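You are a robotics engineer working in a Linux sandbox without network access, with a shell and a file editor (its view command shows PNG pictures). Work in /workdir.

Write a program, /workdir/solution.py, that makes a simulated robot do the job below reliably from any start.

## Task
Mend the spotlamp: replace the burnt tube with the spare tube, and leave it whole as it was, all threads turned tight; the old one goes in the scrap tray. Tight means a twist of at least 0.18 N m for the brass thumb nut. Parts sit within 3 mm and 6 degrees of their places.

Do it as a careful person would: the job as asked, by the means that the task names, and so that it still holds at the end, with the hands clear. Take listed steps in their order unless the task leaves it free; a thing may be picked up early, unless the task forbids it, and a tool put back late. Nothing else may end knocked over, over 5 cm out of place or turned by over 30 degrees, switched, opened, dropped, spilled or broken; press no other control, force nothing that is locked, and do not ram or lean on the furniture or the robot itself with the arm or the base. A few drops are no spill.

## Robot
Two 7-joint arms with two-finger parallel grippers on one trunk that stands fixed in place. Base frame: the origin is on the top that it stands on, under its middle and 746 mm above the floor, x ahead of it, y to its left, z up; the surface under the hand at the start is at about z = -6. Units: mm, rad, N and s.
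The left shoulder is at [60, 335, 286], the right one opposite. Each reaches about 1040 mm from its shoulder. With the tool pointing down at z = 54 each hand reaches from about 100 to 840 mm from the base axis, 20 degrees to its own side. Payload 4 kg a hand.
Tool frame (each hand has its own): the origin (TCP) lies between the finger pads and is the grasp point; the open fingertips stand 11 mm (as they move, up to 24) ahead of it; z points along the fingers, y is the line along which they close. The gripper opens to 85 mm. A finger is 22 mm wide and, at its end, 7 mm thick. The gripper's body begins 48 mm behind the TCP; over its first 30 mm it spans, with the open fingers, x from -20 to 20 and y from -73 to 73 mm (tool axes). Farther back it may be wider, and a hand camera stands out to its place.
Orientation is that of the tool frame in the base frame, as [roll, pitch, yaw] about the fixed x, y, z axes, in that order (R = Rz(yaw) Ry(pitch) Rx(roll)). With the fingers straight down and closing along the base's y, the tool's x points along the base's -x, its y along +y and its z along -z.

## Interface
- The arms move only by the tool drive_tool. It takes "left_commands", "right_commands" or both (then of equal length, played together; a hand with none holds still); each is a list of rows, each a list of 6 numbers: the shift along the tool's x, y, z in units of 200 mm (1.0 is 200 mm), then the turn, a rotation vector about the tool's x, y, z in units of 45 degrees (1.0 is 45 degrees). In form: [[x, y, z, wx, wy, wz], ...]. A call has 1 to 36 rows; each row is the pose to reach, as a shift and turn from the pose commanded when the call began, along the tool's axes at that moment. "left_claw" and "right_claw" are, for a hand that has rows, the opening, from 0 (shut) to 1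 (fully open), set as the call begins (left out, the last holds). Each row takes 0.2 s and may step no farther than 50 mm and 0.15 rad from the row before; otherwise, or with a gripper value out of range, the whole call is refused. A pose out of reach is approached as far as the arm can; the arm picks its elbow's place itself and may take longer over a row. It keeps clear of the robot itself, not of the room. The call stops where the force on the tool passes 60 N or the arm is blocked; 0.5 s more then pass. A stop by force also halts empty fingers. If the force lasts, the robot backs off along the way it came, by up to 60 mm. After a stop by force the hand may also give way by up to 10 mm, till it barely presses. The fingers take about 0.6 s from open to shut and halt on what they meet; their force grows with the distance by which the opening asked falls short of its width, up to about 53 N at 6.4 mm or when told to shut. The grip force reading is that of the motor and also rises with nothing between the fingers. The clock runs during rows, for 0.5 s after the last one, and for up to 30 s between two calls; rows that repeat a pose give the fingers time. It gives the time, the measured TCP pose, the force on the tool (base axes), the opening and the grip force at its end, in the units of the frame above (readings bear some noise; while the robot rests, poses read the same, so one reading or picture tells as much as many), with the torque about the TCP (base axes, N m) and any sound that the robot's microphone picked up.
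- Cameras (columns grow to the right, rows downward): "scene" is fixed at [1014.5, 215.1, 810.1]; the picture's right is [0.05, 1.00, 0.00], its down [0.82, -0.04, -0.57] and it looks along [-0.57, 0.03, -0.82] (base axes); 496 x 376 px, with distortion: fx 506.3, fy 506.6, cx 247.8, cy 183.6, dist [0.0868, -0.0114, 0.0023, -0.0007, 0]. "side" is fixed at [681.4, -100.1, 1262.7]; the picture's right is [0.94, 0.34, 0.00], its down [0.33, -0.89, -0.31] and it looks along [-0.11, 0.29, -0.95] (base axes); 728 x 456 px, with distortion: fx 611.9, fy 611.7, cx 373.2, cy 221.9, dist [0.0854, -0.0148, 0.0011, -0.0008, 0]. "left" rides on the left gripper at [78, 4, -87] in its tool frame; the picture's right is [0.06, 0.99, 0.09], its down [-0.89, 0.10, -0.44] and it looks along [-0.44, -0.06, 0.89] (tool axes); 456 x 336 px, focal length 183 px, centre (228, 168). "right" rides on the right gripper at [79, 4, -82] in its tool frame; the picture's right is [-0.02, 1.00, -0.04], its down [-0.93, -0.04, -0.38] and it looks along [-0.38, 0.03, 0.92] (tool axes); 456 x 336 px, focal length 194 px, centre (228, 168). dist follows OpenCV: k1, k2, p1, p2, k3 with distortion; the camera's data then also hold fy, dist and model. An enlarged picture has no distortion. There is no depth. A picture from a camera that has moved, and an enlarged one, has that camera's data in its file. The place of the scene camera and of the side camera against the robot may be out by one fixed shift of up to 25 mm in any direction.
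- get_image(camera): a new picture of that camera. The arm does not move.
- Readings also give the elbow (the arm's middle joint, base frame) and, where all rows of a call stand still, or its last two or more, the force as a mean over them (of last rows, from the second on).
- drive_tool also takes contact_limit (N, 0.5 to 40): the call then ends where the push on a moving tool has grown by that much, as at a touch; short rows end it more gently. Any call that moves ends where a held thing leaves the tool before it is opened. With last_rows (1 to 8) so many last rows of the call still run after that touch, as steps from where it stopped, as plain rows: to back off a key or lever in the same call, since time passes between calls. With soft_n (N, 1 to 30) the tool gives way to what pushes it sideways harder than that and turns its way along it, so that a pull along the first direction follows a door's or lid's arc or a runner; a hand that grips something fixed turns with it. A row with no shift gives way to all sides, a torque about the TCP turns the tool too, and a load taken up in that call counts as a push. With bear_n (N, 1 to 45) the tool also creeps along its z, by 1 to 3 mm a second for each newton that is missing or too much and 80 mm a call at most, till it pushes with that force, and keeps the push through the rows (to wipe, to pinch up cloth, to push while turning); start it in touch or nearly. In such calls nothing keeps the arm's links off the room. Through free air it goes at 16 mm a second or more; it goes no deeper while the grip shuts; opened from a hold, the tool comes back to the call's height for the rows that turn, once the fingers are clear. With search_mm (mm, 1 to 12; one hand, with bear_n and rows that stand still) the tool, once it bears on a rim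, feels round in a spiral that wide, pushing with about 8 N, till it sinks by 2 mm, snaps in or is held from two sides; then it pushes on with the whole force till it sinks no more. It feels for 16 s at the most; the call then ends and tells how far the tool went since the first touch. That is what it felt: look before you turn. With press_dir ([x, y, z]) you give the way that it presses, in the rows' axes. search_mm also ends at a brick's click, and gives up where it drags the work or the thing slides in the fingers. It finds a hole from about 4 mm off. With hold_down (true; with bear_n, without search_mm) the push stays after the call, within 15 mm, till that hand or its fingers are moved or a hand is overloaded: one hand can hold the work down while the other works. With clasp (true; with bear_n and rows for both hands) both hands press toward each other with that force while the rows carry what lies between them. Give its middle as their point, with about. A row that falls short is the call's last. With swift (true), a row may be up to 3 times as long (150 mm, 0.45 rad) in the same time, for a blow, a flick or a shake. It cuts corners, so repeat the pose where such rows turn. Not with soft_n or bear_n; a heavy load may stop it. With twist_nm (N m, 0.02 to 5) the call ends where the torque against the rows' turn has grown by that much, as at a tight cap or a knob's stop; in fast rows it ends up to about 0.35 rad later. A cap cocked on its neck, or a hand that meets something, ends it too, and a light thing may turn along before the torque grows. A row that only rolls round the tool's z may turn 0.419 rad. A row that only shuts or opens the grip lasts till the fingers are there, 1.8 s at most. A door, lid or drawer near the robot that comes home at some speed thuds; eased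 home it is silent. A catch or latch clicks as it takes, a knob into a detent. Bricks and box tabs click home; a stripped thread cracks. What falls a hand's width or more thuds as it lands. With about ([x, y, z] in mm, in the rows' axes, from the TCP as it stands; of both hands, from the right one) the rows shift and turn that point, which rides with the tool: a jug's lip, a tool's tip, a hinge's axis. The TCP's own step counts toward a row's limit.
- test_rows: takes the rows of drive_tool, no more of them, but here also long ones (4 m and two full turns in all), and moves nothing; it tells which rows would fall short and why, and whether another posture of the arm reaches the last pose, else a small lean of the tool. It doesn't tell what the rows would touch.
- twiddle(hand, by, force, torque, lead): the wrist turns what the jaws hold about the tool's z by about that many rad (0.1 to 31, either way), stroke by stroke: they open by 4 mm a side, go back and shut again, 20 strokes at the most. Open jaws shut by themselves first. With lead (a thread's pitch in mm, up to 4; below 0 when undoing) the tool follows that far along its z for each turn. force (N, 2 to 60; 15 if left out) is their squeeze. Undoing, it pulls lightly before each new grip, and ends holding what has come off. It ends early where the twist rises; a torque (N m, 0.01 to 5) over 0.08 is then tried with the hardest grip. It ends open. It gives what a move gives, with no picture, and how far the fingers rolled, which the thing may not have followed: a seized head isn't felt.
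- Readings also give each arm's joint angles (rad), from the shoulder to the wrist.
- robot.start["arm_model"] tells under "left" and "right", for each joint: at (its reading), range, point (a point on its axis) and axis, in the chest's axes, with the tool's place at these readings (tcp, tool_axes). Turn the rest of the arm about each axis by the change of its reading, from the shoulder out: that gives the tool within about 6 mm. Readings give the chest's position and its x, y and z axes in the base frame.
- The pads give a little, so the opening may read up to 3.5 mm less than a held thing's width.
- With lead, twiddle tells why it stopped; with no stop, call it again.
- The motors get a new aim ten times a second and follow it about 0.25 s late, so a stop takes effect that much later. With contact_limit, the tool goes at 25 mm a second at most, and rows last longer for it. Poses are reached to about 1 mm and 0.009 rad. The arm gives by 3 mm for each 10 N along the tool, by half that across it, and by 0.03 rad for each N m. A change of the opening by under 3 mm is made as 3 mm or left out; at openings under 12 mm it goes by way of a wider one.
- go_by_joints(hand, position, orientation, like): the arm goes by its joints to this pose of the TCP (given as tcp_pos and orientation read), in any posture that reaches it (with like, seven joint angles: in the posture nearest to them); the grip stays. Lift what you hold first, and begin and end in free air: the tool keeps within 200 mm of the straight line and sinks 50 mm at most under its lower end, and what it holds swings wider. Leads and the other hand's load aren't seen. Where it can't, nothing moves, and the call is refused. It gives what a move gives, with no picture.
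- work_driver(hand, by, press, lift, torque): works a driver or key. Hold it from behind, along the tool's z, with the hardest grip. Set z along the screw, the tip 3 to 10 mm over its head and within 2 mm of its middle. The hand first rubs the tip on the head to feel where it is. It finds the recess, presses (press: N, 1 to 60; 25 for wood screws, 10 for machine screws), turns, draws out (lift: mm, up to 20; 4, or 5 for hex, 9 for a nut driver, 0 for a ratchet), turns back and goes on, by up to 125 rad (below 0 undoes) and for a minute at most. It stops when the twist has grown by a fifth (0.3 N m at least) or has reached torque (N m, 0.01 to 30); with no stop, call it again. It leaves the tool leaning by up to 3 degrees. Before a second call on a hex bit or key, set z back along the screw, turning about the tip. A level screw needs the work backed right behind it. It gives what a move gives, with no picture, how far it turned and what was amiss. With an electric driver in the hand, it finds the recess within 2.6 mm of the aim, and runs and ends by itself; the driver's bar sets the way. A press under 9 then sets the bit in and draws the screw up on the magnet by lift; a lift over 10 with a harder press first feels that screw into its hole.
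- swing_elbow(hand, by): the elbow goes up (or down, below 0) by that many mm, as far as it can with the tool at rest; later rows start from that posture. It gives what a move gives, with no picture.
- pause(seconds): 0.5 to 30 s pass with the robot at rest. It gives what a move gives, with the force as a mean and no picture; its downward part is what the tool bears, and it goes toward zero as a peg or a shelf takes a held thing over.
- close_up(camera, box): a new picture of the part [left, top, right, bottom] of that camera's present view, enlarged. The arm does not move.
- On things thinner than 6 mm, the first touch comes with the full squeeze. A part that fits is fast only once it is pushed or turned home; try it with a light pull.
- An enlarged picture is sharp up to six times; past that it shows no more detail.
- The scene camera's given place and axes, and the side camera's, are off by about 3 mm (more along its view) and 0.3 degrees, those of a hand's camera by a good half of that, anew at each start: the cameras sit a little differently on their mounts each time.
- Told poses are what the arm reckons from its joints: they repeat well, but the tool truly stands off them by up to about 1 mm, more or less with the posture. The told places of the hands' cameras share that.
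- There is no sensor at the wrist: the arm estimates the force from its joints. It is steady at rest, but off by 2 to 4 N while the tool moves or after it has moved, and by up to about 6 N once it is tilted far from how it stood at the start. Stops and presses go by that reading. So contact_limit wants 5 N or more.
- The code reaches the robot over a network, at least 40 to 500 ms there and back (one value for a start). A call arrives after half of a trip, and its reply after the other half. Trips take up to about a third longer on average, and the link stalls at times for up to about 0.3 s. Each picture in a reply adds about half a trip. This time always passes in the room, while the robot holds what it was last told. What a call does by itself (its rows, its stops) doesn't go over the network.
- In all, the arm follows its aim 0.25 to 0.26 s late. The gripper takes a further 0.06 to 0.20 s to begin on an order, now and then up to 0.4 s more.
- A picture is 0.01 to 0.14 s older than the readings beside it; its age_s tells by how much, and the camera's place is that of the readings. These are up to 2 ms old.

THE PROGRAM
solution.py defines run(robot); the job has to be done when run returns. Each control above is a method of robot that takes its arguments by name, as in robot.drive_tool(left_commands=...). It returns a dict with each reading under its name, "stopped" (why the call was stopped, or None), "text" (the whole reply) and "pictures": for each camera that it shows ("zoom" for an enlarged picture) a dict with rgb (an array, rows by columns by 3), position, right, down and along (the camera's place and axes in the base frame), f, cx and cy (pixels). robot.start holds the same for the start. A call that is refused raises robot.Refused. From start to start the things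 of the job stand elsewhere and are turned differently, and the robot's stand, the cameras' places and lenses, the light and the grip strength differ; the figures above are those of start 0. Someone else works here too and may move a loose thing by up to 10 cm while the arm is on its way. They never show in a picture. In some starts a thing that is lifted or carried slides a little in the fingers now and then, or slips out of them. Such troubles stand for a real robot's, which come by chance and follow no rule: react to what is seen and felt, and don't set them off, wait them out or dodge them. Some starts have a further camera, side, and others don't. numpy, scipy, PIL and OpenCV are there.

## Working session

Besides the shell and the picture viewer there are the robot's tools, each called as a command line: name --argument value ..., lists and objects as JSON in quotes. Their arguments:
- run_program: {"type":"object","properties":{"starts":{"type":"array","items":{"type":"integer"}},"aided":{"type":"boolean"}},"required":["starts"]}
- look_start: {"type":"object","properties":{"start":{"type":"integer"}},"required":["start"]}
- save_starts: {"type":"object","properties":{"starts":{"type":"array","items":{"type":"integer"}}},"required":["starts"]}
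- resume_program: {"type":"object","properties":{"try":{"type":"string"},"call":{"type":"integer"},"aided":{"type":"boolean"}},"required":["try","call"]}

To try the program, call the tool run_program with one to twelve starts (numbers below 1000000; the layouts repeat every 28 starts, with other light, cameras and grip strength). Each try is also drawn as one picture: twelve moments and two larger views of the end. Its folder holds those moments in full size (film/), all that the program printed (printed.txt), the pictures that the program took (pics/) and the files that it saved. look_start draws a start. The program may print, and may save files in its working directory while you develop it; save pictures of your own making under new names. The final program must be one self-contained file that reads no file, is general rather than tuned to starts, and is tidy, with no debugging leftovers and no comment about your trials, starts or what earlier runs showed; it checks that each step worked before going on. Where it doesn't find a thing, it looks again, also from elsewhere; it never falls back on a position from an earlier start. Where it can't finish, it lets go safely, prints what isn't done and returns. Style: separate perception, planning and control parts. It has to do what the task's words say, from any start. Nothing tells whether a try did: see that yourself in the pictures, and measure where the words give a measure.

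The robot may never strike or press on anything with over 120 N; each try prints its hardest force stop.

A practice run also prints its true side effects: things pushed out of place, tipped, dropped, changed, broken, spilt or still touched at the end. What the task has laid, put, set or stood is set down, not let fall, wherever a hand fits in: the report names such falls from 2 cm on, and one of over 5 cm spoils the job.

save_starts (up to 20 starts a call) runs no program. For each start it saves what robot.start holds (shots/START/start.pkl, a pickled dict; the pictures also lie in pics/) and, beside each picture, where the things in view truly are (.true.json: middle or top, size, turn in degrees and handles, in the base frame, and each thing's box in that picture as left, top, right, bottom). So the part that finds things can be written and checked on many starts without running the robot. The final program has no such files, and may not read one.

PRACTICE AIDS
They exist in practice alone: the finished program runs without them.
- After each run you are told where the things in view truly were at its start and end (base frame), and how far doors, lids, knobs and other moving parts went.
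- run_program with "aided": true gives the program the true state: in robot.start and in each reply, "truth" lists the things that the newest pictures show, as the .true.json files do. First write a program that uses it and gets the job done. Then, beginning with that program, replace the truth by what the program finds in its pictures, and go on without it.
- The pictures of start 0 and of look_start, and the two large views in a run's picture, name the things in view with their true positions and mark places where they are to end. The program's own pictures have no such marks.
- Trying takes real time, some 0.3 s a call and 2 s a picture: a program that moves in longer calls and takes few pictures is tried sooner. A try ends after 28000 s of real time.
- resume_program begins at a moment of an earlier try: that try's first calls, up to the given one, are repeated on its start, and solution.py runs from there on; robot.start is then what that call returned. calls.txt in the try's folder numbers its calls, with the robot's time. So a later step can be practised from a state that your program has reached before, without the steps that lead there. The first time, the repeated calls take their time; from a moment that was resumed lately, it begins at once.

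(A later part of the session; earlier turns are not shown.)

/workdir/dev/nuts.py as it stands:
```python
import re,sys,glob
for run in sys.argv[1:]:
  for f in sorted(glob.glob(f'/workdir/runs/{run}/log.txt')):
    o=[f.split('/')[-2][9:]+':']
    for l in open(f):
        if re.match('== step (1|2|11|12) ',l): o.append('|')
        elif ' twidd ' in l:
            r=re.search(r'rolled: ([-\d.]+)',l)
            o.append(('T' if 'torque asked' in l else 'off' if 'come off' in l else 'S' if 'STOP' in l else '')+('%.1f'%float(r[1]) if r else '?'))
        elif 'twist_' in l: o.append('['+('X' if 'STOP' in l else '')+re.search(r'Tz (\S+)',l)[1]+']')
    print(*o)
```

run_program --starts '[69,70,71,73,22,3,61,74,77,79,81,60]' --aided true

```text
start 69: the program ran to its end; ended at 1935 s after 534 calls; force stops 0; side effects: none; picture: runs/036_start69/film.png
truly, at the start (base frame, mm): lamp housing middle [550.0, 412.0, 41.0], turned 49.0 degrees; tube middle [575.0, 391.0, 39.0], turned 49.0 degrees; spare tube middle [788.0, 355.0, 5.0], turned -140.0 degrees; tube middle [524.0, 435.0, 39.0], turned 49.0 degrees; tube retainer middle [550.0, 412.0, 55.0], turned 49.0 degrees; filter screen middle [550.0, 412.0, 73.0], turned 49.0 degrees; safety grille middle [550.0, 412.0, 82.0], turned 49.0 degrees; brass thumb nut middle [489.0, 342.0, 82.0], turned 22.0 degrees; brass thumb nut middle [610.0, 483.0, 82.0], turned -33.0 degrees; burnt tube middle [549.0, 413.0, 39.0], turned 49.0 degrees; scrap top [673.0, 555.0, 1.0], turned 45.0 degrees; spotlamp leaflet middle [363.0, 546.0, 141.0], turned 46.0 degrees; scrap tray middle [673.0, 555.0, 12.0], turned 45.0 degrees; ointment mill leaflet middle [145.0, 658.0, 141.0], turned -132.0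 degrees; tube rest middle [773.0, 429.0, 8.0], turned 34.0 degrees
truly, at the end (base frame, mm): lamp housing middle [576.0, 405.0, 41.0], turned 57.0 degrees; tube middle [605.0, 387.0, 39.0], turned 56.0 degrees; spare tube middle [577.0, 406.0, 39.0], turned -124.0 degrees; tube middle [548.0, 424.0, 39.0], turned 56.0 degrees; tube retainer middle [577.0, 404.0, 55.0], turned 57.0 degrees; filter screen middle [577.0, 405.0, 73.0], turned 57.0 degrees; safety grille middle [577.0, 405.0, 82.0], turned 57.0 degrees; brass thumb nut middle [525.0, 327.0, 80.0], turned 31.0 degrees; brass thumb nut middle [627.0, 482.0, 80.0], turned 50.0 degrees; burnt tube middle [674.0, 554.0, 9.0], turned -45.0 degrees; scrap top [673.0, 555.0, 1.0], turned 45.0 degrees; spotlamp leaflet middle [363.0, 546.0, 141.0], turned 46.0 degrees
The spotlamp is mended.

start 70: the program ran to its end; ended at 823 s after 336 calls; force stops 0; side effects: none; picture: runs/036_start70/film.png
truly, at the start (base frame, mm): lamp housing middle [553.0, 226.0, 43.0], turned 78.0 degrees; tube middle [587.0, 219.0, 42.0], turned 78.0 degrees; spare tube middle [780.0, 368.0, 21.0], turned 49.0 degrees; tube middle [520.0, 233.0, 42.0], turned 78.0 degrees; tube retainer middle [553.0, 226.0, 57.0], turned 78.0 degrees; filter screen middle [553.0, 226.0, 75.0], turned 78.0 degrees; safety grille middle [553.0, 226.0, 84.0], turned 78.0 degrees; brass thumb nut middle [534.0, 135.0, 83.0], turned 92.0 degrees; brass thumb nut middle [572.0, 316.0, 84.0], turned -85.0 degrees; burnt tube middle [553.0, 226.0, 42.0], turned 78.0 degrees; scrap top [667.0, 471.0, 4.0], turned -134.0 degrees; spotlamp leaflet middle [369.0, 485.0, 123.0], turned 55.0 degrees; ointment mill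 leaflet middle [113.0, 608.0, 123.0], turned -133.0 degrees; scrap tray middle [667.0, 471.0, 15.0], turned -134.0 degrees
truly, at the end (base frame, mm): lamp housing middle [553.0, 225.0, 43.0], turned 78.0 degrees; tube middle [587.0, 218.0, 42.0], turned 78.0 degrees; spare tube middle [554.0, 225.0, 42.0], turned -102.0 degrees; tube middle [521.0, 232.0, 42.0], turned 78.0 degrees; tube retainer middle [554.0, 226.0, 57.0], turned 78.0 degrees; filter screen middle [302.0, -58.0, 12.0], turned 48.0 degrees; safety grille middle [222.0, 69.0, 15.0], turned 48.0 degrees; brass thumb nut middle [383.0, 141.0, 8.0], turned 7.0 degrees; brass thumb nut middle [407.0, 61.0, 8.0], turned -127.0 degrees; burnt tube middle [668.0, 470.0, 11.0], turned 136.0 degrees; scrap top [667.0, 471.0, 4.0], turned -134.0 degrees
Setback: the filter screen is no longer where it was.
Setback: the filter screen is no longer where it was.
Setback: the filter screen is no longer where it was.
Setback: the filter screen is no longer where it was.
Setback: the filter screen is no longer where it was.
Not done: put back the filter screen; put back the safety grille; screw the far thumb nut tight; screw the near thumb nut tight.

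start 71: the program ran to its end; ended at 1625 s after 453 calls; force stops 0; side effects: none; picture: runs/036_start71/film.png
truly, at the start (base frame, mm): lamp housing middle [631.0, 74.0, 33.0], turned 45.0 degrees; tube middle [654.0, 51.0, 32.0], turned 45.0 degrees; spare tube middle [828.0, 240.0, -1.0], turned 10.0 degrees; tube middle [608.0, 97.0, 32.0], turned 45.0 degrees; tube retainer middle [631.0, 74.0, 47.0], turned 45.0 degrees; filter screen middle [631.0, 74.0, 64.0], turned 45.0 degrees; safety grille middle [631.0, 74.0, 73.0], turned 45.0 degrees; brass thumb nut middle [568.0, 11.0, 71.0], turned 45.0 degrees; brass thumb nut middle [694.0, 137.0, 73.0], turned -1.0 degrees; burnt tube middle [631.0, 74.0, 32.0], turned 45.0 degrees; scrap top [622.0, 253.0, -4.0], turned -49.0 degrees; spotlamp leaflet middle [472.0, 397.0, 116.0], turned 22.0 degrees; scrap tray middle [622.0, 253.0, 6.0], turned -49.0 degrees; ointment mill leaflet middle [276.0, 547.0, 116.0], turned -149.0 degrees
truly, at the end (base frame, mm): lamp housing middle [630.0, 74.0, 33.0], turned 45.0 degrees; tube middle [654.0, 52.0, 32.0], turned 45.0 degrees; spare tube middle [631.0, 75.0, 32.0], turned 45.0 degrees; tube middle [608.0, 98.0, 32.0], turned 45.0 degrees; tube retainer middle [631.0, 74.0, 47.0], turned 45.0 degrees; filter screen middle [630.0, 74.0, 64.0], turned 45.0 degrees; safety grille middle [630.0, 73.0, 73.0], turned 45.0 degrees; brass thumb nut middle [568.0, 11.0, 71.0], turned 34.0 degrees; brass thumb nut middle [693.0, 137.0, 71.0], turned 8.0 degrees; burnt tube middle [623.0, 255.0, 3.0], turned 41.0 degrees; scrap top [622.0, 253.0, -4.0], turned -49.0 degrees; scrap tray middle [622.0, 253.0, 6.0], turned -49.0 degrees
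Setback: the fingers missed the near thumb nut.
The spotlamp is mended.

start 73: the program ran to its end; ended at 1699 s after 432 calls; force stops 0; side effects: none; picture: runs/036_start73/film.png
truly, at the start (base frame, mm): lamp housing middle [550.0, -249.0, 36.0], turned -5.0 degrees; tube middle [547.0, -283.0, 34.0], turned -5.0 degrees; spare tube middle [773.0, -313.0, 14.0], turned 12.0 degrees; tube middle [553.0, -216.0, 34.0], turned -5.0 degrees; tube retainer middle [550.0, -249.0, 50.0], turned -5.0 degrees; filter screen middle [550.0, -249.0, 68.0], turned -5.0 degrees; safety grille middle [550.0, -249.0, 77.0], turned -5.0 degrees; brass thumb nut middle [458.0, -241.0, 77.0], turned 11.0 degrees; brass thumb nut middle [642.0, -258.0, 75.0], turned -5.0 degrees; burnt tube middle [550.0, -249.0, 34.0], turned -5.0 degrees; scrap top [806.0, -129.0, -4.0], turned 81.0 degrees; spotlamp leaflet middle [656.0, 96.0, 128.0], turned 6.0 degrees; tube rest middle [773.0, -312.0, 3.0], turned 12.0 degrees; ointment mill leaflet middle [494.0, 316.0, 128.0], turned -170.0 degrees; scrap tray middle [806.0, -129.0, 7.0], turned 81.0 degrees
truly, at the end (base frame, mm): lamp housing middle [551.0, -249.0, 36.0], turned -6.0 degrees; tube middle [547.0, -283.0, 34.0], turned -6.0 degrees; spare tube middle [550.0, -249.0, 34.0], turned -6.0 degrees; tube middle [554.0, -215.0, 34.0], turned -6.0 degrees; tube retainer middle [552.0, -249.0, 50.0], turned -5.0 degrees; filter screen middle [552.0, -249.0, 68.0], turned -5.0 degrees; safety grille middle [551.0, -249.0, 77.0], turned -5.0 degrees; brass thumb nut middle [459.0, -240.0, 75.0], turned -128.0 degrees; brass thumb nut middle [643.0, -258.0, 75.0], turned -88.0 degrees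; burnt tube middle [806.0, -129.0, 4.0], turned -9.0 degrees; scrap top [806.0, -129.0, -4.0], turned 81.0 degrees; ointment mill leaflet middle [494.0, 316.0, 128.0], turned -170.0 degrees
Setback: stopped in row 5 (right hand): the held thing left the tool; the commanded pose is now the measured one.
The spotlamp is mended.

start 22: the program ran to its end; ended at 1263 s after 457 calls; force stops 0; side effects: none; picture: runs/036_start22/film.png
truly, at the start (base frame, mm): lamp housing middle [661.0, 153.0, 34.0], turned 31.0 degrees; tube middle [677.0, 125.0, 33.0], turned 31.0 degrees; spare tube middle [812.0, 272.0, 1.0], turned -141.0 degrees; tube middle [645.0, 179.0, 33.0], turned 31.0 degrees; tube retainer middle [661.0, 153.0, 47.0], turned 31.0 degrees; filter screen middle [661.0, 153.0, 64.0], turned 31.0 degrees; safety grille middle [661.0, 153.0, 72.0], turned 31.0 degrees; brass thumb nut middle [587.0, 108.0, 72.0], turned 155.0 degrees; brass thumb nut middle [735.0, 197.0, 70.0], turned 31.0 degrees; burnt tube middle [661.0, 152.0, 33.0], turned 31.0 degrees; scrap top [748.0, 419.0, -3.0], turned -174.0 degrees; spotlamp leaflet middle [435.0, 431.0, 129.0], turned 42.0 degrees; ointment mill leaflet middle [245.0, 575.0, 129.0], turned -138.0 degrees
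truly, at the end (base frame, mm): lamp housing middle [659.0, 153.0, 34.0], turned 12.0 degrees; tube middle [666.0, 122.0, 33.0], turned 12.0 degrees; spare tube middle [660.0, 153.0, 33.0], turned -168.0 degrees; tube middle [653.0, 184.0, 33.0], turned 12.0 degrees; tube retainer middle [658.0, 153.0, 47.0], turned 12.0 degrees; filter screen middle [659.0, 153.0, 64.0], turned 12.0 degrees; safety grille middle [659.0, 152.0, 72.0], turned 12.0 degrees; brass thumb nut middle [575.0, 135.0, 70.0], turned 158.0 degrees; brass thumb nut middle [744.0, 171.0, 70.0], turned -114.0 degrees; burnt tube middle [749.0, 418.0, 4.0], turned -84.0 degrees; scrap top [748.0, 419.0, -3.0], turned -174.0 degrees; spotlamp leaflet middle [435.0, 431.0, 129.0], turned 42.0 degrees
Setback: the spare tube is no longer where it was.
The spotlamp is mended.

start 3: the program ran to its end; ended at 1796 s after 457 calls; force stops 0; side effects: none; picture: runs/036_start3/film.png
truly, at the start (base frame, mm): lamp housing middle [542.0, 249.0, 39.0], turned 39.0 degrees; tube middle [561.0, 224.0, 38.0], turned 39.0 degrees; spare tube middle [807.0, 370.0, 19.0], turned 72.0 degrees; tube middle [522.0, 274.0, 38.0], turned 39.0 degrees; tube retainer middle [542.0, 249.0, 53.0], turned 39.0 degrees; filter screen middle [542.0, 249.0, 70.0], turned 39.0 degrees; safety grille middle [542.0, 249.0, 78.0], turned 39.0 degrees; brass thumb nut middle [474.0, 195.0, 76.0], turned 39.0 degrees; brass thumb nut middle [609.0, 303.0, 76.0], turned -154.0 degrees; burnt tube middle [542.0, 249.0, 38.0], turned 39.0 degrees; scrap top [678.0, 439.0, 3.0], turned 53.0 degrees; spotlamp leaflet middle [414.0, 532.0, 137.0], turned 42.0 degrees; scrap tray middle [678.0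, 439.0, 13.0], turned 53.0 degrees; tube rest middle [808.0, 369.0, 9.0], turned 72.0 degrees
truly, at the end (base frame, mm): lamp housing middle [524.0, 269.0, 39.0], turned 19.0 degrees; tube middle [535.0, 240.0, 38.0], turned 20.0 degrees; spare tube middle [525.0, 269.0, 38.0], turned -160.0 degrees; tube middle [514.0, 299.0, 38.0], turned 20.0 degrees; tube retainer middle [524.0, 269.0, 53.0], turned 20.0 degrees; filter screen middle [524.0, 269.0, 70.0], turned 20.0 degrees; safety grille middle [524.0, 270.0, 78.0], turned 19.0 degrees; brass thumb nut middle [443.0, 240.0, 76.0], turned -143.0 degrees; brass thumb nut middle [605.0, 298.0, 76.0], turned 161.0 degrees; burnt tube middle [679.0, 437.0, 10.0], turned -37.0 degrees; scrap top [679.0, 438.0, 3.0], turned 53.0 degrees; spotlamp leaflet middle [414.0, 532.0, 137.0], turned 42.0 degrees
The spotlamp is mended.

start 61: the program ran to its end; ended at 1439 s after 414 calls; force stops 0; side effects: none; picture: runs/036_start61/film.png
truly, at the start (base frame, mm): lamp housing middle [540.0, 129.0, 34.0], turned 62.0 degrees; tube middle [569.0, 114.0, 33.0], turned 62.0 degrees; spare tube middle [807.0, 181.0, 13.0], turned -156.0 degrees; tube middle [511.0, 145.0, 33.0], turned 62.0 degrees; tube retainer middle [540.0, 129.0, 48.0], turned 62.0 degrees; filter screen middle [540.0, 129.0, 66.0], turned 62.0 degrees; safety grille middle [540.0, 129.0, 74.0], turned 62.0 degrees; brass thumb nut middle [497.0, 50.0, 72.0], turned 62.0 degrees; brass thumb nut middle [582.0, 209.0, 74.0], turned 163.0 degrees; burnt tube middle [540.0, 129.0, 33.0], turned 62.0 degrees; scrap top [782.0, 331.0, -4.0], turned 160.0 degrees; spotlamp leaflet middle [530.0, 435.0, 130.0],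 turned 33.0 degrees; ointment mill leaflet middle [302.0, 576.0, 130.0], turned -141.0 degrees
truly, at the end (base frame, mm): lamp housing middle [539.0, 132.0, 34.0], turned 61.0 degrees; tube middle [568.0, 115.0, 33.0], turned 61.0 degrees; spare tube middle [539.0, 132.0, 33.0], turned -119.0 degrees; tube middle [510.0, 147.0, 33.0], turned 61.0 degrees; tube retainer middle [538.0, 132.0, 48.0], turned 61.0 degrees; filter screen middle [539.0, 131.0, 66.0], turned 61.0 degrees; safety grille middle [539.0, 132.0, 74.0], turned 61.0 degrees; brass thumb nut middle [496.0, 53.0, 72.0], turned -136.0 degrees; brass thumb nut middle [582.0, 211.0, 72.0], turned -30.0 degrees; burnt tube middle [783.0, 333.0, 4.0], turned 70.0 degrees; scrap top [782.0, 332.0, -4.0], turned 160.0 degrees
The spotlamp is mended.

start 74: the program ran to its end; ended at 836 s after 167 calls; force stops 0; side effects: uv screen was dropped, not set down; picture: runs/036_start74/film.png
truly, at the start (base frame, mm): lamp housing middle [416.0, 345.0, 32.0], turned 2.0 degrees; tube middle [417.0, 313.0, 31.0], turned 2.0 degrees; spare tube middle [650.0, 564.0, -1.0], turned 123.0 degrees; tube middle [415.0, 376.0, 31.0], turned 2.0 degrees; tube retainer middle [416.0, 345.0, 45.0], turned 2.0 degrees; filter screen middle [416.0, 345.0, 62.0], turned 2.0 degrees; safety grille middle [416.0, 345.0, 70.0], turned 2.0 degrees; brass thumb nut middle [330.0, 341.0, 69.0], turned 2.0 degrees; brass thumb nut middle [502.0, 348.0, 69.0], turned 2.0 degrees; burnt tube middle [416.0, 345.0, 31.0], turned 2.0 degrees; scrap top [537.0, 480.0, -4.0], turned 57.0 degrees; spotlamp leaflet middle [276.0, 562.0, 117.0], turned 55.0 degrees; scrap tray middle [537.0, 480.0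, 6.0], turned 57.0 degrees
truly, at the end (base frame, mm): lamp housing middle [414.0, 343.0, 32.0], turned 3.0 degrees; tube middle [416.0, 311.0, 31.0], turned 3.0 degrees; spare tube middle [650.0, 564.0, -1.0], turned 123.0 degrees; tube middle [413.0, 374.0, 31.0], turned 3.0 degrees; tube retainer middle [415.0, 342.0, 46.0], turned 3.0 degrees; filter screen middle [278.0, 24.0, 3.0], turned 4.0 degrees; safety grille middle [291.0, 156.0, 6.0], turned 3.0 degrees; brass thumb nut middle [499.0, 205.0, -1.0], turned -8.0 degrees; brass thumb nut middle [436.0, 205.0, -1.0], turned -13.0 degrees; burnt tube middle [415.0, 342.0, 31.0], turned 3.0 degrees; scrap top [537.0, 480.0, -4.0], turned 57.0 degrees
Setback: the arm does not reach that far.
Setback: the arm does not reach that far.
Setback: the arm does not reach that far.
Setback: the arm does not reach that far.
Setback: the arm does not reach that far.
Not done: take off the filter screen; take off the tube retainer; put the burnt tube in the scrap tray; fit the spare tube; put back the tube retainer; put back the filter screen; put back the safety grille; screw the far thumb nut tight; screw the near thumb nut tight.

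start 77: the program ran to its end; ended at 699 s after 164 calls; force stops 0; side effects: uv screen was dropped, not set down; picture: runs/036_start77/film.png
truly, at the start (base frame, mm): lamp housing middle [399.0, 368.0, 40.0], turned 61.0 degrees; tube middle [428.0, 351.0, 39.0], turned 61.0 degrees; spare tube middle [643.0, 470.0, 19.0], turned -118.0 degrees; tube middle [371.0, 384.0, 39.0], turned 61.0 degrees; tube retainer middle [399.0, 368.0, 54.0], turned 61.0 degrees; filter screen middle [399.0, 368.0, 72.0], turned 61.0 degrees; safety grille middle [399.0, 368.0, 80.0], turned 61.0 degrees; brass thumb nut middle [355.0, 289.0, 78.0], turned 61.0 degrees; brass thumb nut middle [443.0, 446.0, 78.0], turned 61.0 degrees; burnt tube middle [399.0, 368.0, 39.0], turned 61.0 degrees; scrap top [527.0, 601.0, 2.0], turned -98.0 degrees; spotlamp leaflet middle [241.0, 595.0, 121.0], turned 48.0 degrees; scrap tray middle [527.0, 601.0, 13.0], turned -98.0 degrees; tube rest middle [643.0, 470.0, 8.0], turned 62.0 degrees
truly, at the end (base frame, mm): lamp housing middle [399.0, 366.0, 40.0], turned 60.0 degrees; tube middle [428.0, 350.0, 39.0], turned 60.0 degrees; spare tube middle [643.0, 470.0, 19.0], turned -118.0 degrees; tube middle [371.0, 382.0, 39.0], turned 60.0 degrees; tube retainer middle [399.0, 366.0, 54.0], turned 60.0 degrees; filter screen middle [280.0, 46.0, 26.0], turned 59.0 degrees; safety grille middle [275.0, 139.0, 13.0], turned 1.0 degrees; brass thumb nut middle [563.0, 363.0, 6.0], turned -112.0 degrees; brass thumb nut middle [530.0, 307.0, 6.0], turned -142.0 degrees; burnt tube middle [400.0, 366.0, 39.0], turned 60.0 degrees; scrap top [527.0, 601.0, 2.0], turned -98.0 degrees
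Setback: the arm does not reach that far.
Setback: the arm does not reach that far.
Setback: the arm does not reach that far.
Setback: the arm does not reach that far.
Setback: the arm does not reach that far.
Not done: take off the filter screen; take off the tube retainer; put the burnt tube in the scrap tray; fit the spare tube; put back the tube retainer; put back the filter screen; put back the safety grille; screw the far thumb nut tight; screw the near thumb nut tight.

start 79: the program ran to its end; ended at 1573 s after 445 calls; force stops 0; side effects: none; picture: runs/036_start79/film.png
truly, at the start (base frame, mm): lamp housing middle [513.0, 247.0, 40.0], turned 67.0 degrees; tube middle [543.0, 234.0, 39.0], turned 67.0 degrees; spare tube middle [612.0, 344.0, 7.0], turned -53.0 degrees; tube middle [484.0, 259.0, 39.0], turned 67.0 degrees; tube retainer middle [513.0, 247.0, 53.0], turned 67.0 degrees; filter screen middle [513.0, 247.0, 70.0], turned 67.0 degrees; safety grille middle [513.0, 247.0, 79.0], turned 67.0 degrees; brass thumb nut middle [480.0, 167.0, 77.0], turned 67.0 degrees; brass thumb nut middle [547.0, 327.0, 78.0], turned 88.0 degrees; burnt tube middle [513.0, 247.0, 39.0], turned 67.0 degrees; scrap top [660.0, 503.0, 3.0], turned 68.0 degrees; spotlamp leaflet middle [405.0, 570.0, 136.0], turned 43.0 degrees; ointment mill leaflet middle [182.0, 675.0, 136.0], turned -137.0 degrees; scrap tray middle [660.0, 503.0, 13.0], turned 68.0 degrees
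truly, at the end (base frame, mm): lamp housing middle [513.0, 247.0, 40.0], turned 68.0 degrees; tube middle [543.0, 234.0, 39.0], turned 68.0 degrees; spare tube middle [513.0, 247.0, 39.0], turned 68.0 degrees; tube middle [484.0, 259.0, 39.0], turned 68.0 degrees; tube retainer middle [514.0, 247.0, 53.0], turned 68.0 degrees; filter screen middle [514.0, 247.0, 70.0], turned 68.0 degrees; safety grille middle [513.0, 247.0, 78.0], turned 67.0 degrees; brass thumb nut middle [480.0, 167.0, 77.0], turned -115.0 degrees; brass thumb nut middle [546.0, 327.0, 77.0], turned -120.0 degrees; burnt tube middle [661.0, 502.0, 10.0], turned -22.0 degrees; scrap top [660.0, 503.0, 3.0], turned 68.0 degrees
The spotlamp is mended.

start 81: the program ran to its end; ended at 1589 s after 407 calls; force stops 0; side effects: none; picture: runs/036_start81/film.png
truly, at the start (base frame, mm): lamp housing middle [506.0, 390.0, 42.0], turned 56.0 degrees; tube middle [533.0, 371.0, 41.0], turned 56.0 degrees; spare tube middle [746.0, 394.0, 7.0], turned -117.0 degrees; tube middle [478.0, 409.0, 41.0], turned 56.0 degrees; tube retainer middle [506.0, 390.0, 56.0], turned 56.0 degrees; filter screen middle [506.0, 390.0, 74.0], turned 56.0 degrees; safety grille middle [506.0, 390.0, 83.0], turned 56.0 degrees; brass thumb nut middle [454.0, 315.0, 82.0], turned 87.0 degrees; brass thumb nut middle [557.0, 465.0, 82.0], turned 119.0 degrees; burnt tube middle [506.0, 390.0, 41.0], turned 56.0 degrees; scrap top [634.0, 592.0, 3.0], turned 43.0 degrees; spotlamp leaflet middle [280.0, 556.0, 128.0], turned 47.0 degrees; ointment mill leaflet middle [76.0, 671.0, 128.0], turned -129.0 degrees; scrap tray middle [634.0, 592.0, 14.0], turned 43.0 degrees
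truly, at the end (base frame, mm): lamp housing middle [504.0, 390.0, 42.0], turned 55.0 degrees; tube middle [532.0, 371.0, 41.0], turned 55.0 degrees; spare tube middle [504.0, 390.0, 41.0], turned -125.0 degrees; tube middle [477.0, 410.0, 41.0], turned 55.0 degrees; tube retainer middle [504.0, 390.0, 56.0], turned 55.0 degrees; filter screen middle [504.0, 391.0, 74.0], turned 55.0 degrees; safety grille middle [504.0, 390.0, 83.0], turned 55.0 degrees; brass thumb nut middle [451.0, 315.0, 81.0], turned 7.0 degrees; brass thumb nut middle [556.0, 465.0, 81.0], turned 28.0 degrees; burnt tube middle [636.0, 591.0, 11.0], turned -47.0 degrees; scrap top [634.0, 592.0, 3.0], turned 43.0 degrees; spotlamp leaflet middle [280.0, 556.0, 128.0], turned 47.0 degrees
The spotlamp is mended.

start 60: the program ran to its end; ended at 1505 s after 420 calls; force stops 0; side effects: none; picture: runs/036_start60/film.png
truly, at the start (base frame, mm): lamp housing middle [594.0, 207.0, 36.0], turned 20.0 degrees; tube middle [605.0, 177.0, 35.0], turned 20.0 degrees; spare tube middle [548.0, 390.0, 3.0], turned 28.0 degrees; tube middle [583.0, 237.0, 35.0], turned 20.0 degrees; tube retainer middle [594.0, 207.0, 49.0], turned 20.0 degrees; filter screen middle [594.0, 207.0, 66.0], turned 20.0 degrees; safety grille middle [594.0, 207.0, 74.0], turned 20.0 degrees; brass thumb nut middle [513.0, 178.0, 72.0], turned 20.0 degrees; brass thumb nut middle [675.0, 237.0, 72.0], turned 20.0 degrees; burnt tube middle [594.0, 207.0, 35.0], turned 20.0 degrees; scrap top [714.0, 447.0, -1.0], turned 48.0 degrees; spotlamp leaflet middle [389.0, 488.0, 119.0], turned 37.0 degrees; scrap tray middle [714.0, 447.0, 9.0], turned 48.0 degrees; ointment mill leaflet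 middle [164.0, 613.0, 119.0], turned -137.0 degrees
truly, at the end (base frame, mm): lamp housing middle [593.0, 208.0, 36.0], turned 20.0 degrees; tube middle [604.0, 179.0, 35.0], turned 20.0 degrees; spare tube middle [593.0, 209.0, 35.0], turned 20.0 degrees; tube middle [583.0, 238.0, 35.0], turned 20.0 degrees; tube retainer middle [592.0, 208.0, 49.0], turned 20.0 degrees; filter screen middle [594.0, 208.0, 66.0], turned 20.0 degrees; safety grille middle [593.0, 208.0, 74.0], turned 20.0 degrees; brass thumb nut middle [512.0, 179.0, 72.0], turned -177.0 degrees; brass thumb nut middle [674.0, 238.0, 72.0], turned -157.0 degrees; burnt tube middle [716.0, 446.0, 6.0], turned -42.0 degrees; scrap top [715.0, 447.0, -1.0], turned 48.0 degrees; spotlamp leaflet middle [389.0, 488.0, 119.0], turned 37.0 degrees
The spotlamp is mended.
```

```bash
cd /workdir; python3 dev/nuts.py '036_*'; grep -n "SETB" runs/036_start74/log.txt | head -3; awk '/== step 4/{f=1} f' runs/036_start74/log.txt | cut -c1-220 | head -60
```

```text
22: | T0.0 -0.2 -0.2 -0.2 -15.0 -13.1 off-3.7 | -12.7 off-10.1 | 15.7 13.1 T2.2 T0.0 T0.0 0.2 | 15.9 13.3 T1.8 T0.0 0.2
3: | -12.9 -9.9 -10.1 off-10.1 | -16.0 -13.4 -10.1 off-7.2 | 16.0 T7.8 T4.0 T0.7 T0.6 T1.4 T0.0 0.2 0.2 0.2 T7.4 T0.5 T0.3 T3.4 T0.4 T0.0 T0.0 0.2 | 16.0 13.4 13.3 T3.2 T0.0 0.2 T0.0
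60: | T0.0 -0.2 -0.2 -0.2 -15.4 -13.1 off-6.8 | T0.0 -0.2 -0.2 -0.2 -15.7 -13.4 off-7.0 | 15.9 13.1 T6.1 T0.0 T0.0 0.2 T0.0 | 16.0 13.3 T5.9 T0.2 T0.0 T0.0 T0.0
61: | -12.9 -10.1 off-3.8 | -12.9 -13.3 off-7.2 | 13.1 13.3 T5.9 T0.0 T0.0 0.2 T0.0 | 16.0 13.3 T2.8 T0.0 0.2 T0.0 T0.0
69: | -9.8 -9.9 T-10.1 T-0.0 T-0.0 | T-5.0 T-5.2 -10.3 T-8.2 T-0.0 T0.0 | 12.6 T0.4 T0.3 T0.2 T0.0 0.2 0.2 0.2 11.9 10.1 T2.8 T0.0 0.2 T0.0 T0.0 | 13.1 13.3 T12.6 T0.0 0.2 0.2 T0.0 0.2 0.2 0.2
70: | -12.8 -13.8 off-7.0 | -12.9 -13.3 T-4.0 T-0.0 T-0.0
71: | -12.4 -9.9 -9.9 off-3.7 | T-0.0 -0.2 -0.2 -0.2 -12.2 -13.3 -13.3 off-7.0 | 15.4 13.1 13.1 T2.5 T0.0 T0.0 T0.0 | | 15.9 13.1 13.1 T2.3 T0.2 T0.0 T0.0 0.2 T0.0
73: | -12.7 -13.3 -13.3 T-1.3 off-2.4 | -13.3 -10.1 off-7.0 | 12.6 13.3 T1.0 T0.4 T0.6 11.2 T0.9 T0.0 0.2 0.2 T0.0 0.2 0.2 T0.0 | 12.9 13.4 10.3 T4.0 T0.0 T0.0 0.2 T0.0
74: | -12.0 -10.3 -10.3 -10.3 off-4.0 | -11.7 -10.3 -10.3 -10.3 off-4.0
77: | -12.0 -13.4 -13.4 off-4.0 | -12.0 -13.4 -13.4 off-4.0
79: | -13.1 -10.1 off-10.1 | -13.1 -13.4 -10.1 off-4.0 | 11.0 13.3 13.3 T0.9 T0.2 T0.0 T0.0 0.2 0.2 T0.0 | 16.0 13.3 T9.7 T0.0 0.2 0.2 T0.0 T0.0
81: | -13.1 -9.9 -10.1 off-7.0 | -13.3 -13.4 -10.3 off-3.8 | 16.0 13.4 13.3 T1.0 T0.0 0.2 T0.0 0.2 T0.0 | 16.0 13.4 13.4 T1.4 T0.0 T0.0 0.2 0.2 0.2 T0.0
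131:  * SETBACK the arm does not reach that far
135:  * SETBACK the arm does not reach that far
139:  * SETBACK the arm does not reach that far
== step 4 lift_off ['filter screen'] call 134
135 drive l 10 {'left_c': 1.0} t 786.4 [381.3, 344.4, 148.4] h3.0 [ 0.3 -0.3] F [-0.7, -1.6, 1.0] Tz 0.21 w 85.2 g 0.1 j -0.998 j1 2.1 e590  
  * #16 recognise SCREEN [414.77 343.08  52.85] yaw 3.2 tilt 0.3 d [ 0.19 -0.12 -0.01] sup 0.97 col 0.98 ('TRUE', [415.0, 343.0, 62.0], 3.0, 0, 51.0)
138 drive l 6 {'left_c': 0.22} t 789.0 [410.8, 395.8, 116.8] h3.4 [0.3 0.1] F [1.7, 0.5, 2.0] Tz 0.3 w 18.3 g 0.0 j -0.89 j1 2.2 e557  
139 drive l 2  t 790.2 [411.7, 397.1, 117.8] h3.4 [0.3 0.1] F [1.3, -1.1, 1.8] Tz 0.19 w 18.3 g 0.1 j -0.885 j1 2.2 e557  
  * #17 recognise SCREEN [415.06 343.02  52.8 ] yaw 3.3 tilt 0.3 d [ 0.29 -0.08 -0.05] sup 0.96 col 0.96 ('TRUE', [415.0, 343.0, 62.0], 3.0, 0, 51.0)
142 drive l 9 {'contac': 6.5} t 793.5 [411.7, 396.5, 85.0] h3.4 [0.2 0.1] F [0.3, -0.4, 1.9] Tz 0.43 w 18.3 g 0.1 j -0.944 j1 2.3 e541  
  * short -0.396 [ 0.07 -0.22]
143 drive l 3 {'left_c': 0.0} t 795.2 [411.8, 396.6, 85.2] h3.4 [0.3 0. ] F [1.4, -1.0, 1.5] Tz 0.34 w 4.5 g 75.7 j -0.946 j1 2.3 e542  
144 drive l 6 {'contac': 10} t 797.1 [411.8, 397.1, 112.5] h3.3 [-0. -0.] F [-0.1, 0.4, -2.5] Tz 0.09 w 4.5 g 75.9 j -0.888 j1 2.2 e555  
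145 drive l 20  t 801.4 [268.5, 74.2, 130.2] h3.0 [-0.4 -0.2] F [-0.7, -0.7, -0.4] Tz 0.27 w 4.5 g 75.8 j -1.979 j1 2.2 e571  ['left hand out of reach, approached as far as the arm can: row 16 (row 16: joint 1 at its end
146 drive l 2  t 802.3 [268.7, 73.9, 127.7] h3.0 [-0.5 -0.3] F [0.4, 0.0, 1.7] Tz 0.34 w 4.5 g 75.6 j -1.997 j1 2.2 e564  ['left hand out of reach, approached as far as the arm can: row 1 (row 1: joint 1 at its end (1 is
  * SETBACK the arm does not reach that far
147 drive l 5 {'contac': 10} t 804.1 [268.3, 74.0, 150.6] h3.0 [-0.5 -0.3] F [0.2, 0.1, -2.8] Tz -0.03 w 4.5 g 75.4 j -1.955 j1 2.1 e575  
148 drive l 5  t 805.2 [269.5, 74.6, 124.3] h3.6 [-0.7 -0.3] F [0.7, 1.4, 0.9] Tz 0.15 w 4.5 g 75.7 j -1.99 j1 2.2 e572  ['left hand out of reach, approached as far as the arm can: row 2 (row 2: joint 1 at its end (1 is 
149 drive l 2  t 806.1 [269.3, 74.8, 121.1] h3.6 [-0.8 -0.3] F [0.8, -0.3, 0.6] Tz 0.21 w 4.5 g 75.7 j -2.056 j1 2.2 e547  ['left hand out of reach, approached as far as the arm can: row 1 (row 1: joint 1 at its end (1 i
  * SETBACK the arm does not reach that far
150 drive l 5 {'contac': 10} t 807.9 [269.5, 75.3, 143.7] h3.6 [-0.8 -0.3] F [-0.5, -0.3, -3.6] Tz -0.04 w 4.5 g 75.6 j -2.012 j1 2.1 e558  
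151 drive l 5  t 808.8 [269.5, 74.0, 123.4] h3.6 [-0.8 -0.3] F [0.4, 0.6, -0.2] Tz 0.17 w 4.5 g 76.1 j -2.075 j1 2.2 e539  ['left hand out of reach, approached as far as the arm can: row 1 (row 1: joint 1 at its end (1 i
152 drive l 2  t 809.7 [269.2, 76.2, 115.3] h3.6 [-0.8  0.2] F [0.2, -0.3, 0.3] Tz 0.25 w 4.5 g 75.4 j -2.066 j1 2.2 e538  ['left hand out of reach, approached as far as the arm can: row 1 (row 1: joint 1 at its end (1 i
  * SETBACK the arm does not reach that far
153 drive l 5 {'contac': 10} t 811.4 [269.6, 76.6, 137.7] h3.6 [-0.8  0.1] F [-0.1, -1.5, -3.3] Tz -0.01 w 4.5 g 75.9 j -2.025 j1 2.1 e550  
154 drive l 5  t 812.5 [269.4, 75.6, 116.3] h3.2 [-1.   0.3] F [0.2, 0.7, 0.9] Tz 0.06 w 4.5 g 75.6 j -2.1 j1 2.2 e520  ['left hand out of reach, approached as far as the arm can: row 2 (row 2: joint 1 at its end (1 is a
155 drive l 1  t 813.5 [270.4, 75.5, 113.3] h3.2 [-1.   0.2] F [0.4, 0.5, 2.3] Tz 0.25 w 4.5 g 75.5 j -2.084 j1 2.2 e527  ['left hand out of reach, approached as far as the arm can: row 1 (row 1: joint 1 at its end (1 is
  * SETBACK the arm does not reach that far
156 drive l 5 {'contac': 10} t 815.2 [269.8, 75.5, 135.8] h3.2 [-1.   0.3] F [0.8, 0.2, -2.4] Tz 0.15 w 4.5 g 75.9 j -2.042 j1 2.1 e539  
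157 drive l 5  t 816.1 [269.8, 74.6, 116.6] h3.2 [-1.   0.3] F [1.0, -0.8, 1.7] Tz 0.34 w 4.5 g 75.7 j -2.072 j1 2.2 e531  ['left hand out of reach, approached as far as the arm can: row 1 (row 1: joint 1 at its end (1 i
158 drive l 1  t 817.0 [270.2, 74.7, 115.9] h3.2 [-1.   0.2] F [0.4, -0.5, 0.4] Tz 0.31 w 4.5 g 75.5 j -2.047 j1 2.2 e543  ['left hand out of reach, approached as far as the arm can: row 1 (row 1: joint 1 at its end (1 i
  * SETBACK the arm does not reach that far
159 drive l 4  t 818.0 [270.5, 75.3, 115.2] h3.2 [-1.   0.3] F [0.4, -0.2, 0.5] Tz 0.23 w 4.5 g 75.6 j -2.063 j1 2.2 e535  ['left hand out of reach, approached as far as the arm can: row 1 (row 1: joint 1 at its end (1 i
160 drive l 1  t 818.9 [271.0, 75.7, 113.7] h3.2 [-1.   0.3] F [-0.7, 0.0, -0.9] Tz 0.22 w 4.5 g 75.8 j -2.047 j1 2.2 e543  ['left hand out of reach, approached as far as the arm can: row 1 (row 1: joint 1 at its end (1 
161 drive l 36 {'contac': 10} t 820.0 [271.5, 75.5, 110.4] h3.7 [-1.4  0.1] F [-0.1, 0.1, 0.0] Tz 0.21 w 4.5 g 75.8 j -2.059 j1 2.2 e542  ['left hand out of reach, approached as far as the arm can: row 2 (row 2: joint 1 
162 drive l 5 {'contac': 10} t 821.3 [274.1, 74.6, 105.2] h3.7 [-1.7 -0.1] F [-0.5, 0.1, 0.2] Tz 0.03 w 4.5 g 76.0 j -2.08 j1 2.2 e533  ['left hand out of reach, approached as far as the arm can: row 3 (row 3: joint 1 at
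163 drive l 3 {'left_c': 0.2} t 823.0 [274.1, 74.5, 105.3] h4.2 [-1.7 -0.1] F [-0.5, 0.1, 1.3] Tz 0.13 w 16.8 g 0.0 j -2.087 j1 2.2 e534  
164 drive l 6  t 825.0 [273.8, 75.6, 135.1] h4.2 [-1.7 -0.1] F [1.6, -1.3, -0.5] Tz 0.19 w 16.8 g 0.0 j -2.028 j1 2.1 e550  
165 drive l 3 {'left_c': 0.27} t 826.9 [273.7, 75.6, 135.0] h4.2 [-1.7 -0.1] F [1.6, -1.3, -0.5] Tz 0.18 w 22.8 g 0.0 j -2.028 j1 2.1 e550  
166 drive l 8  t 829.2 [273.1, 76.0, 369.8] h4.2 [-1.7 -0. ] F [-0.8, -1.1, -0.6] Tz -0.05 w 22.8 g 0.1 j -1.672 j1 1.9 e634  
167 go_by l 0 {'positi': [273.1, 76.0, 419.8], 'orient': [3.112, 0.002, 0.073], 'like': [0.882318705581611, 0.3, 0.0, 1.3, 0.0, 1.5, -0.9553483004048386]} t 835.5 [272.8, 76.2, 419.9] h4.3 [-1.7 -0.1] F [-0.5, -0.3, 1.3]
real 1551 s cpu 8
```

```bash
cd /workdir && cat src/f_plan.py
```

```text
# ======================================================================================
# Planning
# ======================================================================================

SHOULDERS = {"left": vec(60, 335, 286), "right": vec(60, -335, 286)}
WRIST_TO_TCP, LEAST_REACH, EASY_REACH, FULL_REACH = 309.5, 250., 712., 731.
HAND_BALLS = np.array([(0, 0, 0, 24), (0, 36, -45, 36), (0, -36, -45, 36), (82, 0, -102, 34),
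                       (0, 0, -110, 48), (0, 0, -180, 48), (0, 0, -250, 48)], float)
OPEN_FINGER_BALLS = np.array([(0, 46, -4, 16), (0, -46, -4, 16)], float)
FINGER_WIDTH, FINGER_THICKNESS, TUBE_GAP = 22., 7., 4.
POSTS = [at_height(foot + 50 * towards(angle), z) for foot in (np.zeros(3), *SHOULDERS.values())
         for angle in np.linspace(-2, 2, 9) for z in range(0, 300, 25)]   # the trunk and the arms' feet


def stretch_to(side, tool):
    """How far the wrist is from the shoulder with the tool at this pose."""
    return norm(tool.p - WRIST_TO_TCP * tool.R[:, 2] - SHOULDERS[side])


def azimuth(side, point):
    return bearing(point - SHOULDERS[side])


def wrist_angle(side, tool):
    """The tool's heading against the arm's: the wrist's stops lie near a half turn."""
    return wrap(heading_and_lean(tool.R)[0] - azimuth(side, tool.p))


def lean_into_reach(side, tool, about=None, reach=FULL_REACH):
    """Lean the tool about a point by as little as brings the wrist within the arm's range."""
    about = tool((0, 0, 24)) if about is None else about
    axis = np.cross(towards(azimuth(side, about)), UP) * np.sign(stretch_to(side, tool) - 500)
    for _ in range(70):
        if LEAST_REACH <= stretch_to(side, tool) <= reach:
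            break
        tool = tool.turned(0.0125 * axis, about)
    return tool


def choose_side(lamp):
    """The arm that reaches both nuts best."""
    return min(SHOULDERS, key=lambda side: max(apart(lamp((x, 0, 0)), SHOULDERS[side]) for x in (-STUD_X, STUD_X)))


def stations(side, wrist, start, target):
    """Two poses as (x, y, z, heading, lean), the way round between them that avoids the wrist's stops."""
    first, last = (np.hstack([pose.p, *heading_and_lean(pose.R)]) for pose in (start, target))
    swing = azimuth(side, target.p) - azimuth(side, start.p)
    last[3] = first[3] + wrap(wrist + last[3] - first[3] - swing) - wrist + swing
    return first, last


def path_through(side, stops, stride=45.):
    """Poses along straight lines from station to station, with a short rest at each."""
    path = []
    for a, b in zip(stops, stops[1:]):
        step = b - a
        count = int(max(norm(step[:3]) / stride, (abs(step[3]) + norm(step[4:])) / 0.135)) + 1
        path += [*np.linspace(a, b, count + 1)[1:], b] if step.any() else []
    return [lean_into_reach(side, Pose(s[:3], tool_axes(s[3], s[4:]))) for s in path + [stops[-1]]]


def overlap(places, place, half, other_half):
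    """At which of the places (rows of x, y and yaw) a rectangle meets another one at `place`."""
    offset = (places[:, 0] - place[0]) + 1j * (places[:, 1] - place[1])
    cos, sin = np.abs(np.cos(places[:, 2] - place[2])), np.abs(np.sin(places[:, 2] - place[2]))
    meets = np.ones(len(places), bool)
    for yaw, own, other in ((places[:, 2], half, other_half), (place[2], other_half, half)):
        local = offset * np.exp(-1j * yaw)
        meets &= np.abs(local.real) < own[0] + other[0] * cos + other[1] * sin
        meets &= np.abs(local.imag) < own[1] + other[0] * sin + other[1] * cos
    return meets


def grip_on(kind, scale, heading, flank=1, along=0., pitch=0., roll=0.):
    """The tool's pose in the part's frame. Pitch raises the camera's side, roll goes round the part.

    However the tool leans, the lowest corner of its fingers goes no deeper than the part's pinch.
    """
    tips = vec(*kind.pinch) * (1, flank, 1) * scale + along * EX
    sag = (FINGER_WIDTH / 2 * abs(np.sin(pitch))
           + (kind.width / 2 + TUBE_GAP + FINGER_THICKNESS) * abs(np.sin(roll)))
    tips[2] = (tips[2] + sag) / np.cos(pitch)
    upright = Pose(tips + UP * tip_ahead(kind.width * scale), tool_axes(heading))
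    return upright.turned(upright.R[:, 1] * pitch, along * EX).turned(EX * roll, along * EX)


class Bench:
    """What stands on the table and where it is bare; from that, the ways, grips and places for one arm."""

    def __init__(self, side, pairs, lamp, scale):
        self.side, self.scale, self.grid = side, scale, Grid(lamp.p, 700, 4.)
        self.low = bare_table([pair[0] for pair in pairs], self.grid, lamp) | self.by_lamp(lamp, 25)
        self.headroom = self.depth(self.low)
        tall = tall_things(pairs, lamp.p[2])
        unknown = self.grid.points(lamp.p[2])[::3, ::3][~self.low[::3, ::3]]
        self.tall = KDTree(np.vstack([POSTS, whole_boards(tall[~self.by_lamp(lamp, 20, tall)], unknown)]))
        self.leeway = self.tall.query(self.grid.points(lamp.p[2] + 80), distance_upper_bound=200)[0]

    def by_lamp(self, lamp, margin, points=None):
        """Which points, or cells of the map, lie over the lamp or within a margin round it."""
        local = np.abs(lamp.inverse()(self.grid.points(0.) if points is None else points))
        return (local[..., :2] < np.multiply(HOUSING.half, self.scale) + margin).all(-1)

    def depth(self, cells):
        """How far each cell lies inside the cells given; below zero, outside."""
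        return self.grid.cell * (ndimage.distance_transform_edt(cells) - ndimage.distance_transform_edt(~cells))

    def read(self, layer, points):
        index = np.clip(self.grid.index(points), 0, self.grid.count - 1)
        return layer[index[..., 1], index[..., 0]]

    def clearance(self, tool, balls=HAND_BALLS):
        """The gap between the hand and the nearest tall thing."""
        return min((self.tall.query(tool(balls[:, :3]))[0] - balls[:, 3]).min(), 100)

    def safe_height(self, tool, balls, lamp):
        """The least height of the TCP at which the balls pass over the lamp and low things."""
        centres = tool(balls[:, :3])
        ground = np.where(self.by_lamp(lamp, 25 + balls[:, 3:], centres), 94 * self.scale + 14, 46)
        return (lamp.p[2] + ground + balls[:, 3] + tool.p[2] - centres[:, 2]).max()

    def route(self, wrist, start, target, balls, lamp, stride):
        """A way up, across and down on which the balls clear the lamp, low things and tall things."""
        first, last = stations(self.side, wrist, start, target)
        aside = np.r_[np.cross(unit(at_height(target.p - start.p, 0)), UP), np.zeros(4)]
        best = (np.inf, None)
        for detour, share in [(0, 0.5)] + list(product((0, -60, 60, -120, 120, -190, 190), (0.5, 0, 1))):
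            middle = (first + last) / 2 + detour * aside
            middle[3] = first[3] + share * (last[3] - first[3])
            stops = np.array([first, last] if (detour, share) == (0, 0.5) else [first, middle, last])
            height = max(self.safe_height(pose, balls, lamp) for pose in path_through(self.side, stops))
            stops[stops[:, 2] < height - 3, 2] = height
            path = path_through(self.side, [first, *stops, last], stride)
            lack = sum(max(35 - self.clearance(pose, balls), 0) ** 3 for pose in path)
            best = min(best, (lack / 400 + len(path), path), key=lambda pair: pair[0])
            if not lack:
                break
        return best[1]

    def places_for(self, kind, lamp):
        """Where a part could lie, best first, as rows of x, y, yaw and cost."""
        shoulder = at_height(SHOULDERS[self.side], 0)
        room = self.depth(self.low & ~self.by_lamp(lamp, 40 if kind.round else 25))
        centres = self.grid.points(lamp.p[2])[::2, ::2].reshape(-1, 3)
        past_trunk = norm(np.linspace(shoulder, centres, 12), axis=2).min(0)
        centres = centres[(centres[:, 0] > 130) & (past_trunk > 175) & (self.read(room, centres) > 30)]
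        outline = np.array(list(product(np.linspace(-1, 1, 7), np.linspace(-1, 1, 4), [0.])))
        outline *= vec(*kind.half, 0) * self.scale
        pinches = vec(*kind.pinch) * [(1, 1, 0), (1, -1, 0)] * self.scale
        rows = []
        for twist in (0.,) if kind.round else np.radians(np.arange(-90, 91, 15)):
            turned = level((0, 0, 0), lamp.yaw + twist)
            gap = self.read(room, centres[:, None] + turned(outline)).min(1)
            spans = norm(centres[:, None] + turned(pinches) - shoulder, axis=2)
            cost = norm(centres - lamp.p, axis=1) + 40 * abs(twist) + 8 * np.maximum(35 - gap, 0)
            cost += np.maximum(115 - self.read(self.headroom, centres), 0)
            cost += 1.5 * np.maximum(LEAST_REACH + 35 - spans.min(1), 0)
            for share in (0.25, 0.5, 0.75, 1.):
                passing = lamp.p + share * (centres - lamp.p)
                swept = passing[:, None] + level((0, 0, 0), lamp.yaw + share * twist)(outline)
                cost += 8 * share * np.maximum(70 - self.read(self.leeway, swept), 0).max(1)
                cost += 4 * share * np.maximum(160 - self.read(self.leeway, passing), 0)
            fit = (gap > 10) & (spans.max(1) > LEAST_REACH + 5) & (spans.max(1) < EASY_REACH - 30)
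            rows.append(np.column_stack([centres[:, :2], np.full(len(cost), turned.yaw), cost])[fit])
        rows = np.concatenate(rows)
        return rows[np.argsort(rows[:, 3])]

    def clear_of(self, kind, places, others):
        """The places at which a part leaves room for the fingers beside the others, given as (kind, pose)."""
        for other, pose in others:
            halves = (np.multiply(k.half, self.scale) + (11 if k.half[1] > 20 else 20) for k in (kind, other))
            places = places[~overlap(places, (*pose.p[:2], pose.yaw), *halves)]
        return places

    def lay_out(self, kinds, lamp, obstacles):
        """Places for parts that are clear of each other and of the obstacles."""
        options = [self.clear_of(kind, self.places_for(kind, lamp), obstacles) for kind in kinds]
        for fineness in (16, 40, 90):
            layouts = []
            for ranks in product(np.linspace(0, 0.999, fineness) ** 2, repeat=min(2, len(kinds) - 1)):
                taken, total = [], 0.
                for kind, places, rank in zip_longest(kinds, options, ranks, fillvalue=0):
                    places = self.clear_of(kind, places, taken)
                    if not len(places):
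                        break
                    x, y, yaw, cost = places[int(rank * len(places))]
                    taken.append((kind, level((x, y, lamp.p[2] + kind.rest * self.scale), yaw)))
                    total += cost
                else:
                    layouts.append((total, [pose for _, pose in taken]))
            trace("layouts", fineness, len(layouts))  # DEV
            if layouts:
                return min(layouts, key=lambda pair: pair[0])[1]
        raise Trouble("there is no room on the table to lay the parts aside")

    def awkwardness(self, tool):
        """A cost for holding the tool so: out of reach, near the wrist's stops or close to something."""
        wrist = abs(wrist_angle(self.side, tool))
        stretch = stretch_to(self.side, tool.shifted(20 * UP))
        unknown_ground = np.clip(15 - self.read(self.headroom, tool(HAND_BALLS[1:4, :3])), 0, 80).sum()
        return (40 * max(stretch - EASY_REACH, LEAST_REACH + 10 - stretch, 0) + 10 * wrist + 600 * max(wrist - 2.1, 0)
                + 0.2 * unknown_ground + 0.2 * max(45 - self.clearance(tool), 0) ** 2)

    def choose_grip(self, kind, source, goal, lamp):
        """The grip that suits both taking the part and putting it at its goal."""
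        if kind.round:
            grips = [(grip_on(kind, self.scale, heading), 0.) for heading in np.radians(np.arange(0, 360, 30))]
        elif kind.tubular:
            rolls = (0.,) if self.by_lamp(lamp, 0, source.p) else np.linspace(-0.18, 0.18, 7)
            grips = [(grip_on(kind, self.scale, heading, 1, along, pitch, roll),
                      abs(along) + 250 * abs(pitch) + 600 * abs(roll))
                     for heading, along, pitch, roll in product((0., np.pi), (0., -10., 10.),
                                                                np.arange(-0.32, 0.75, 0.08), rolls)]
        else:
            grips = [(grip_on(kind, self.scale, heading, flank), 0.) for heading in (0., np.pi) for flank in (1, -1)]
        best = (np.inf, None)
        for grip, price in sorted(grips, key=lambda pair: pair[1]):
            cost = price + self.strain(source * grip, lamp) if price < best[0] else np.inf
            if cost < best[0]:
                cost += self.choose_put(kind, grip.inverse(), goal, lamp)[1]
            best = min(best, (cost, grip), key=lambda pair: pair[0])
        return best[1]

    def choose_put(self, kind, held, goal, lamp):
        """The tool's pose that has the held part lie at its goal, and the cost of that pose."""
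        if kind.round:
            options = [(level(goal.p, yaw), 0.) for yaw in np.radians(np.arange(0, 360, 30))]
        elif kind.tubular:
            upright = -np.arctan2(held.R[2, 1], -held.R[2, 2])
            rolls = (0.,) if self.by_lamp(lamp, 0, goal.p) else np.arange(-0.5, 0.55, 0.1)
            options = [(Pose(way.p, way.R @ turn(EX * (upright + roll))), 250 * abs(roll))
                       for way in (goal, goal.half_turned()) for roll in rolls]
        else:
            options = [(goal, 0.)]
        tools = [(pose * held.inverse(), price) for pose, price in options]
        return min(((tool, price + self.strain(tool, lamp)) for tool, price in tools), key=lambda pair: pair[1])

    def strain(self, tool, lamp):
        """The awkwardness of a pose that is low enough for knuckles and camera to meet the lamp."""
        centres, radii = tool(HAND_BALLS[1:4, :3]), HAND_BALLS[1:4, 3]
        under = np.maximum(lamp.p[2] + 90 * self.scale + radii - centres[:, 2], 0)
        beside = self.by_lamp(lamp, radii[:, None], centres) & ~self.by_lamp(lamp, 5, tool((0, 0, 20)))
        return self.awkwardness(tool) + 5 * under[beside].sum()
```

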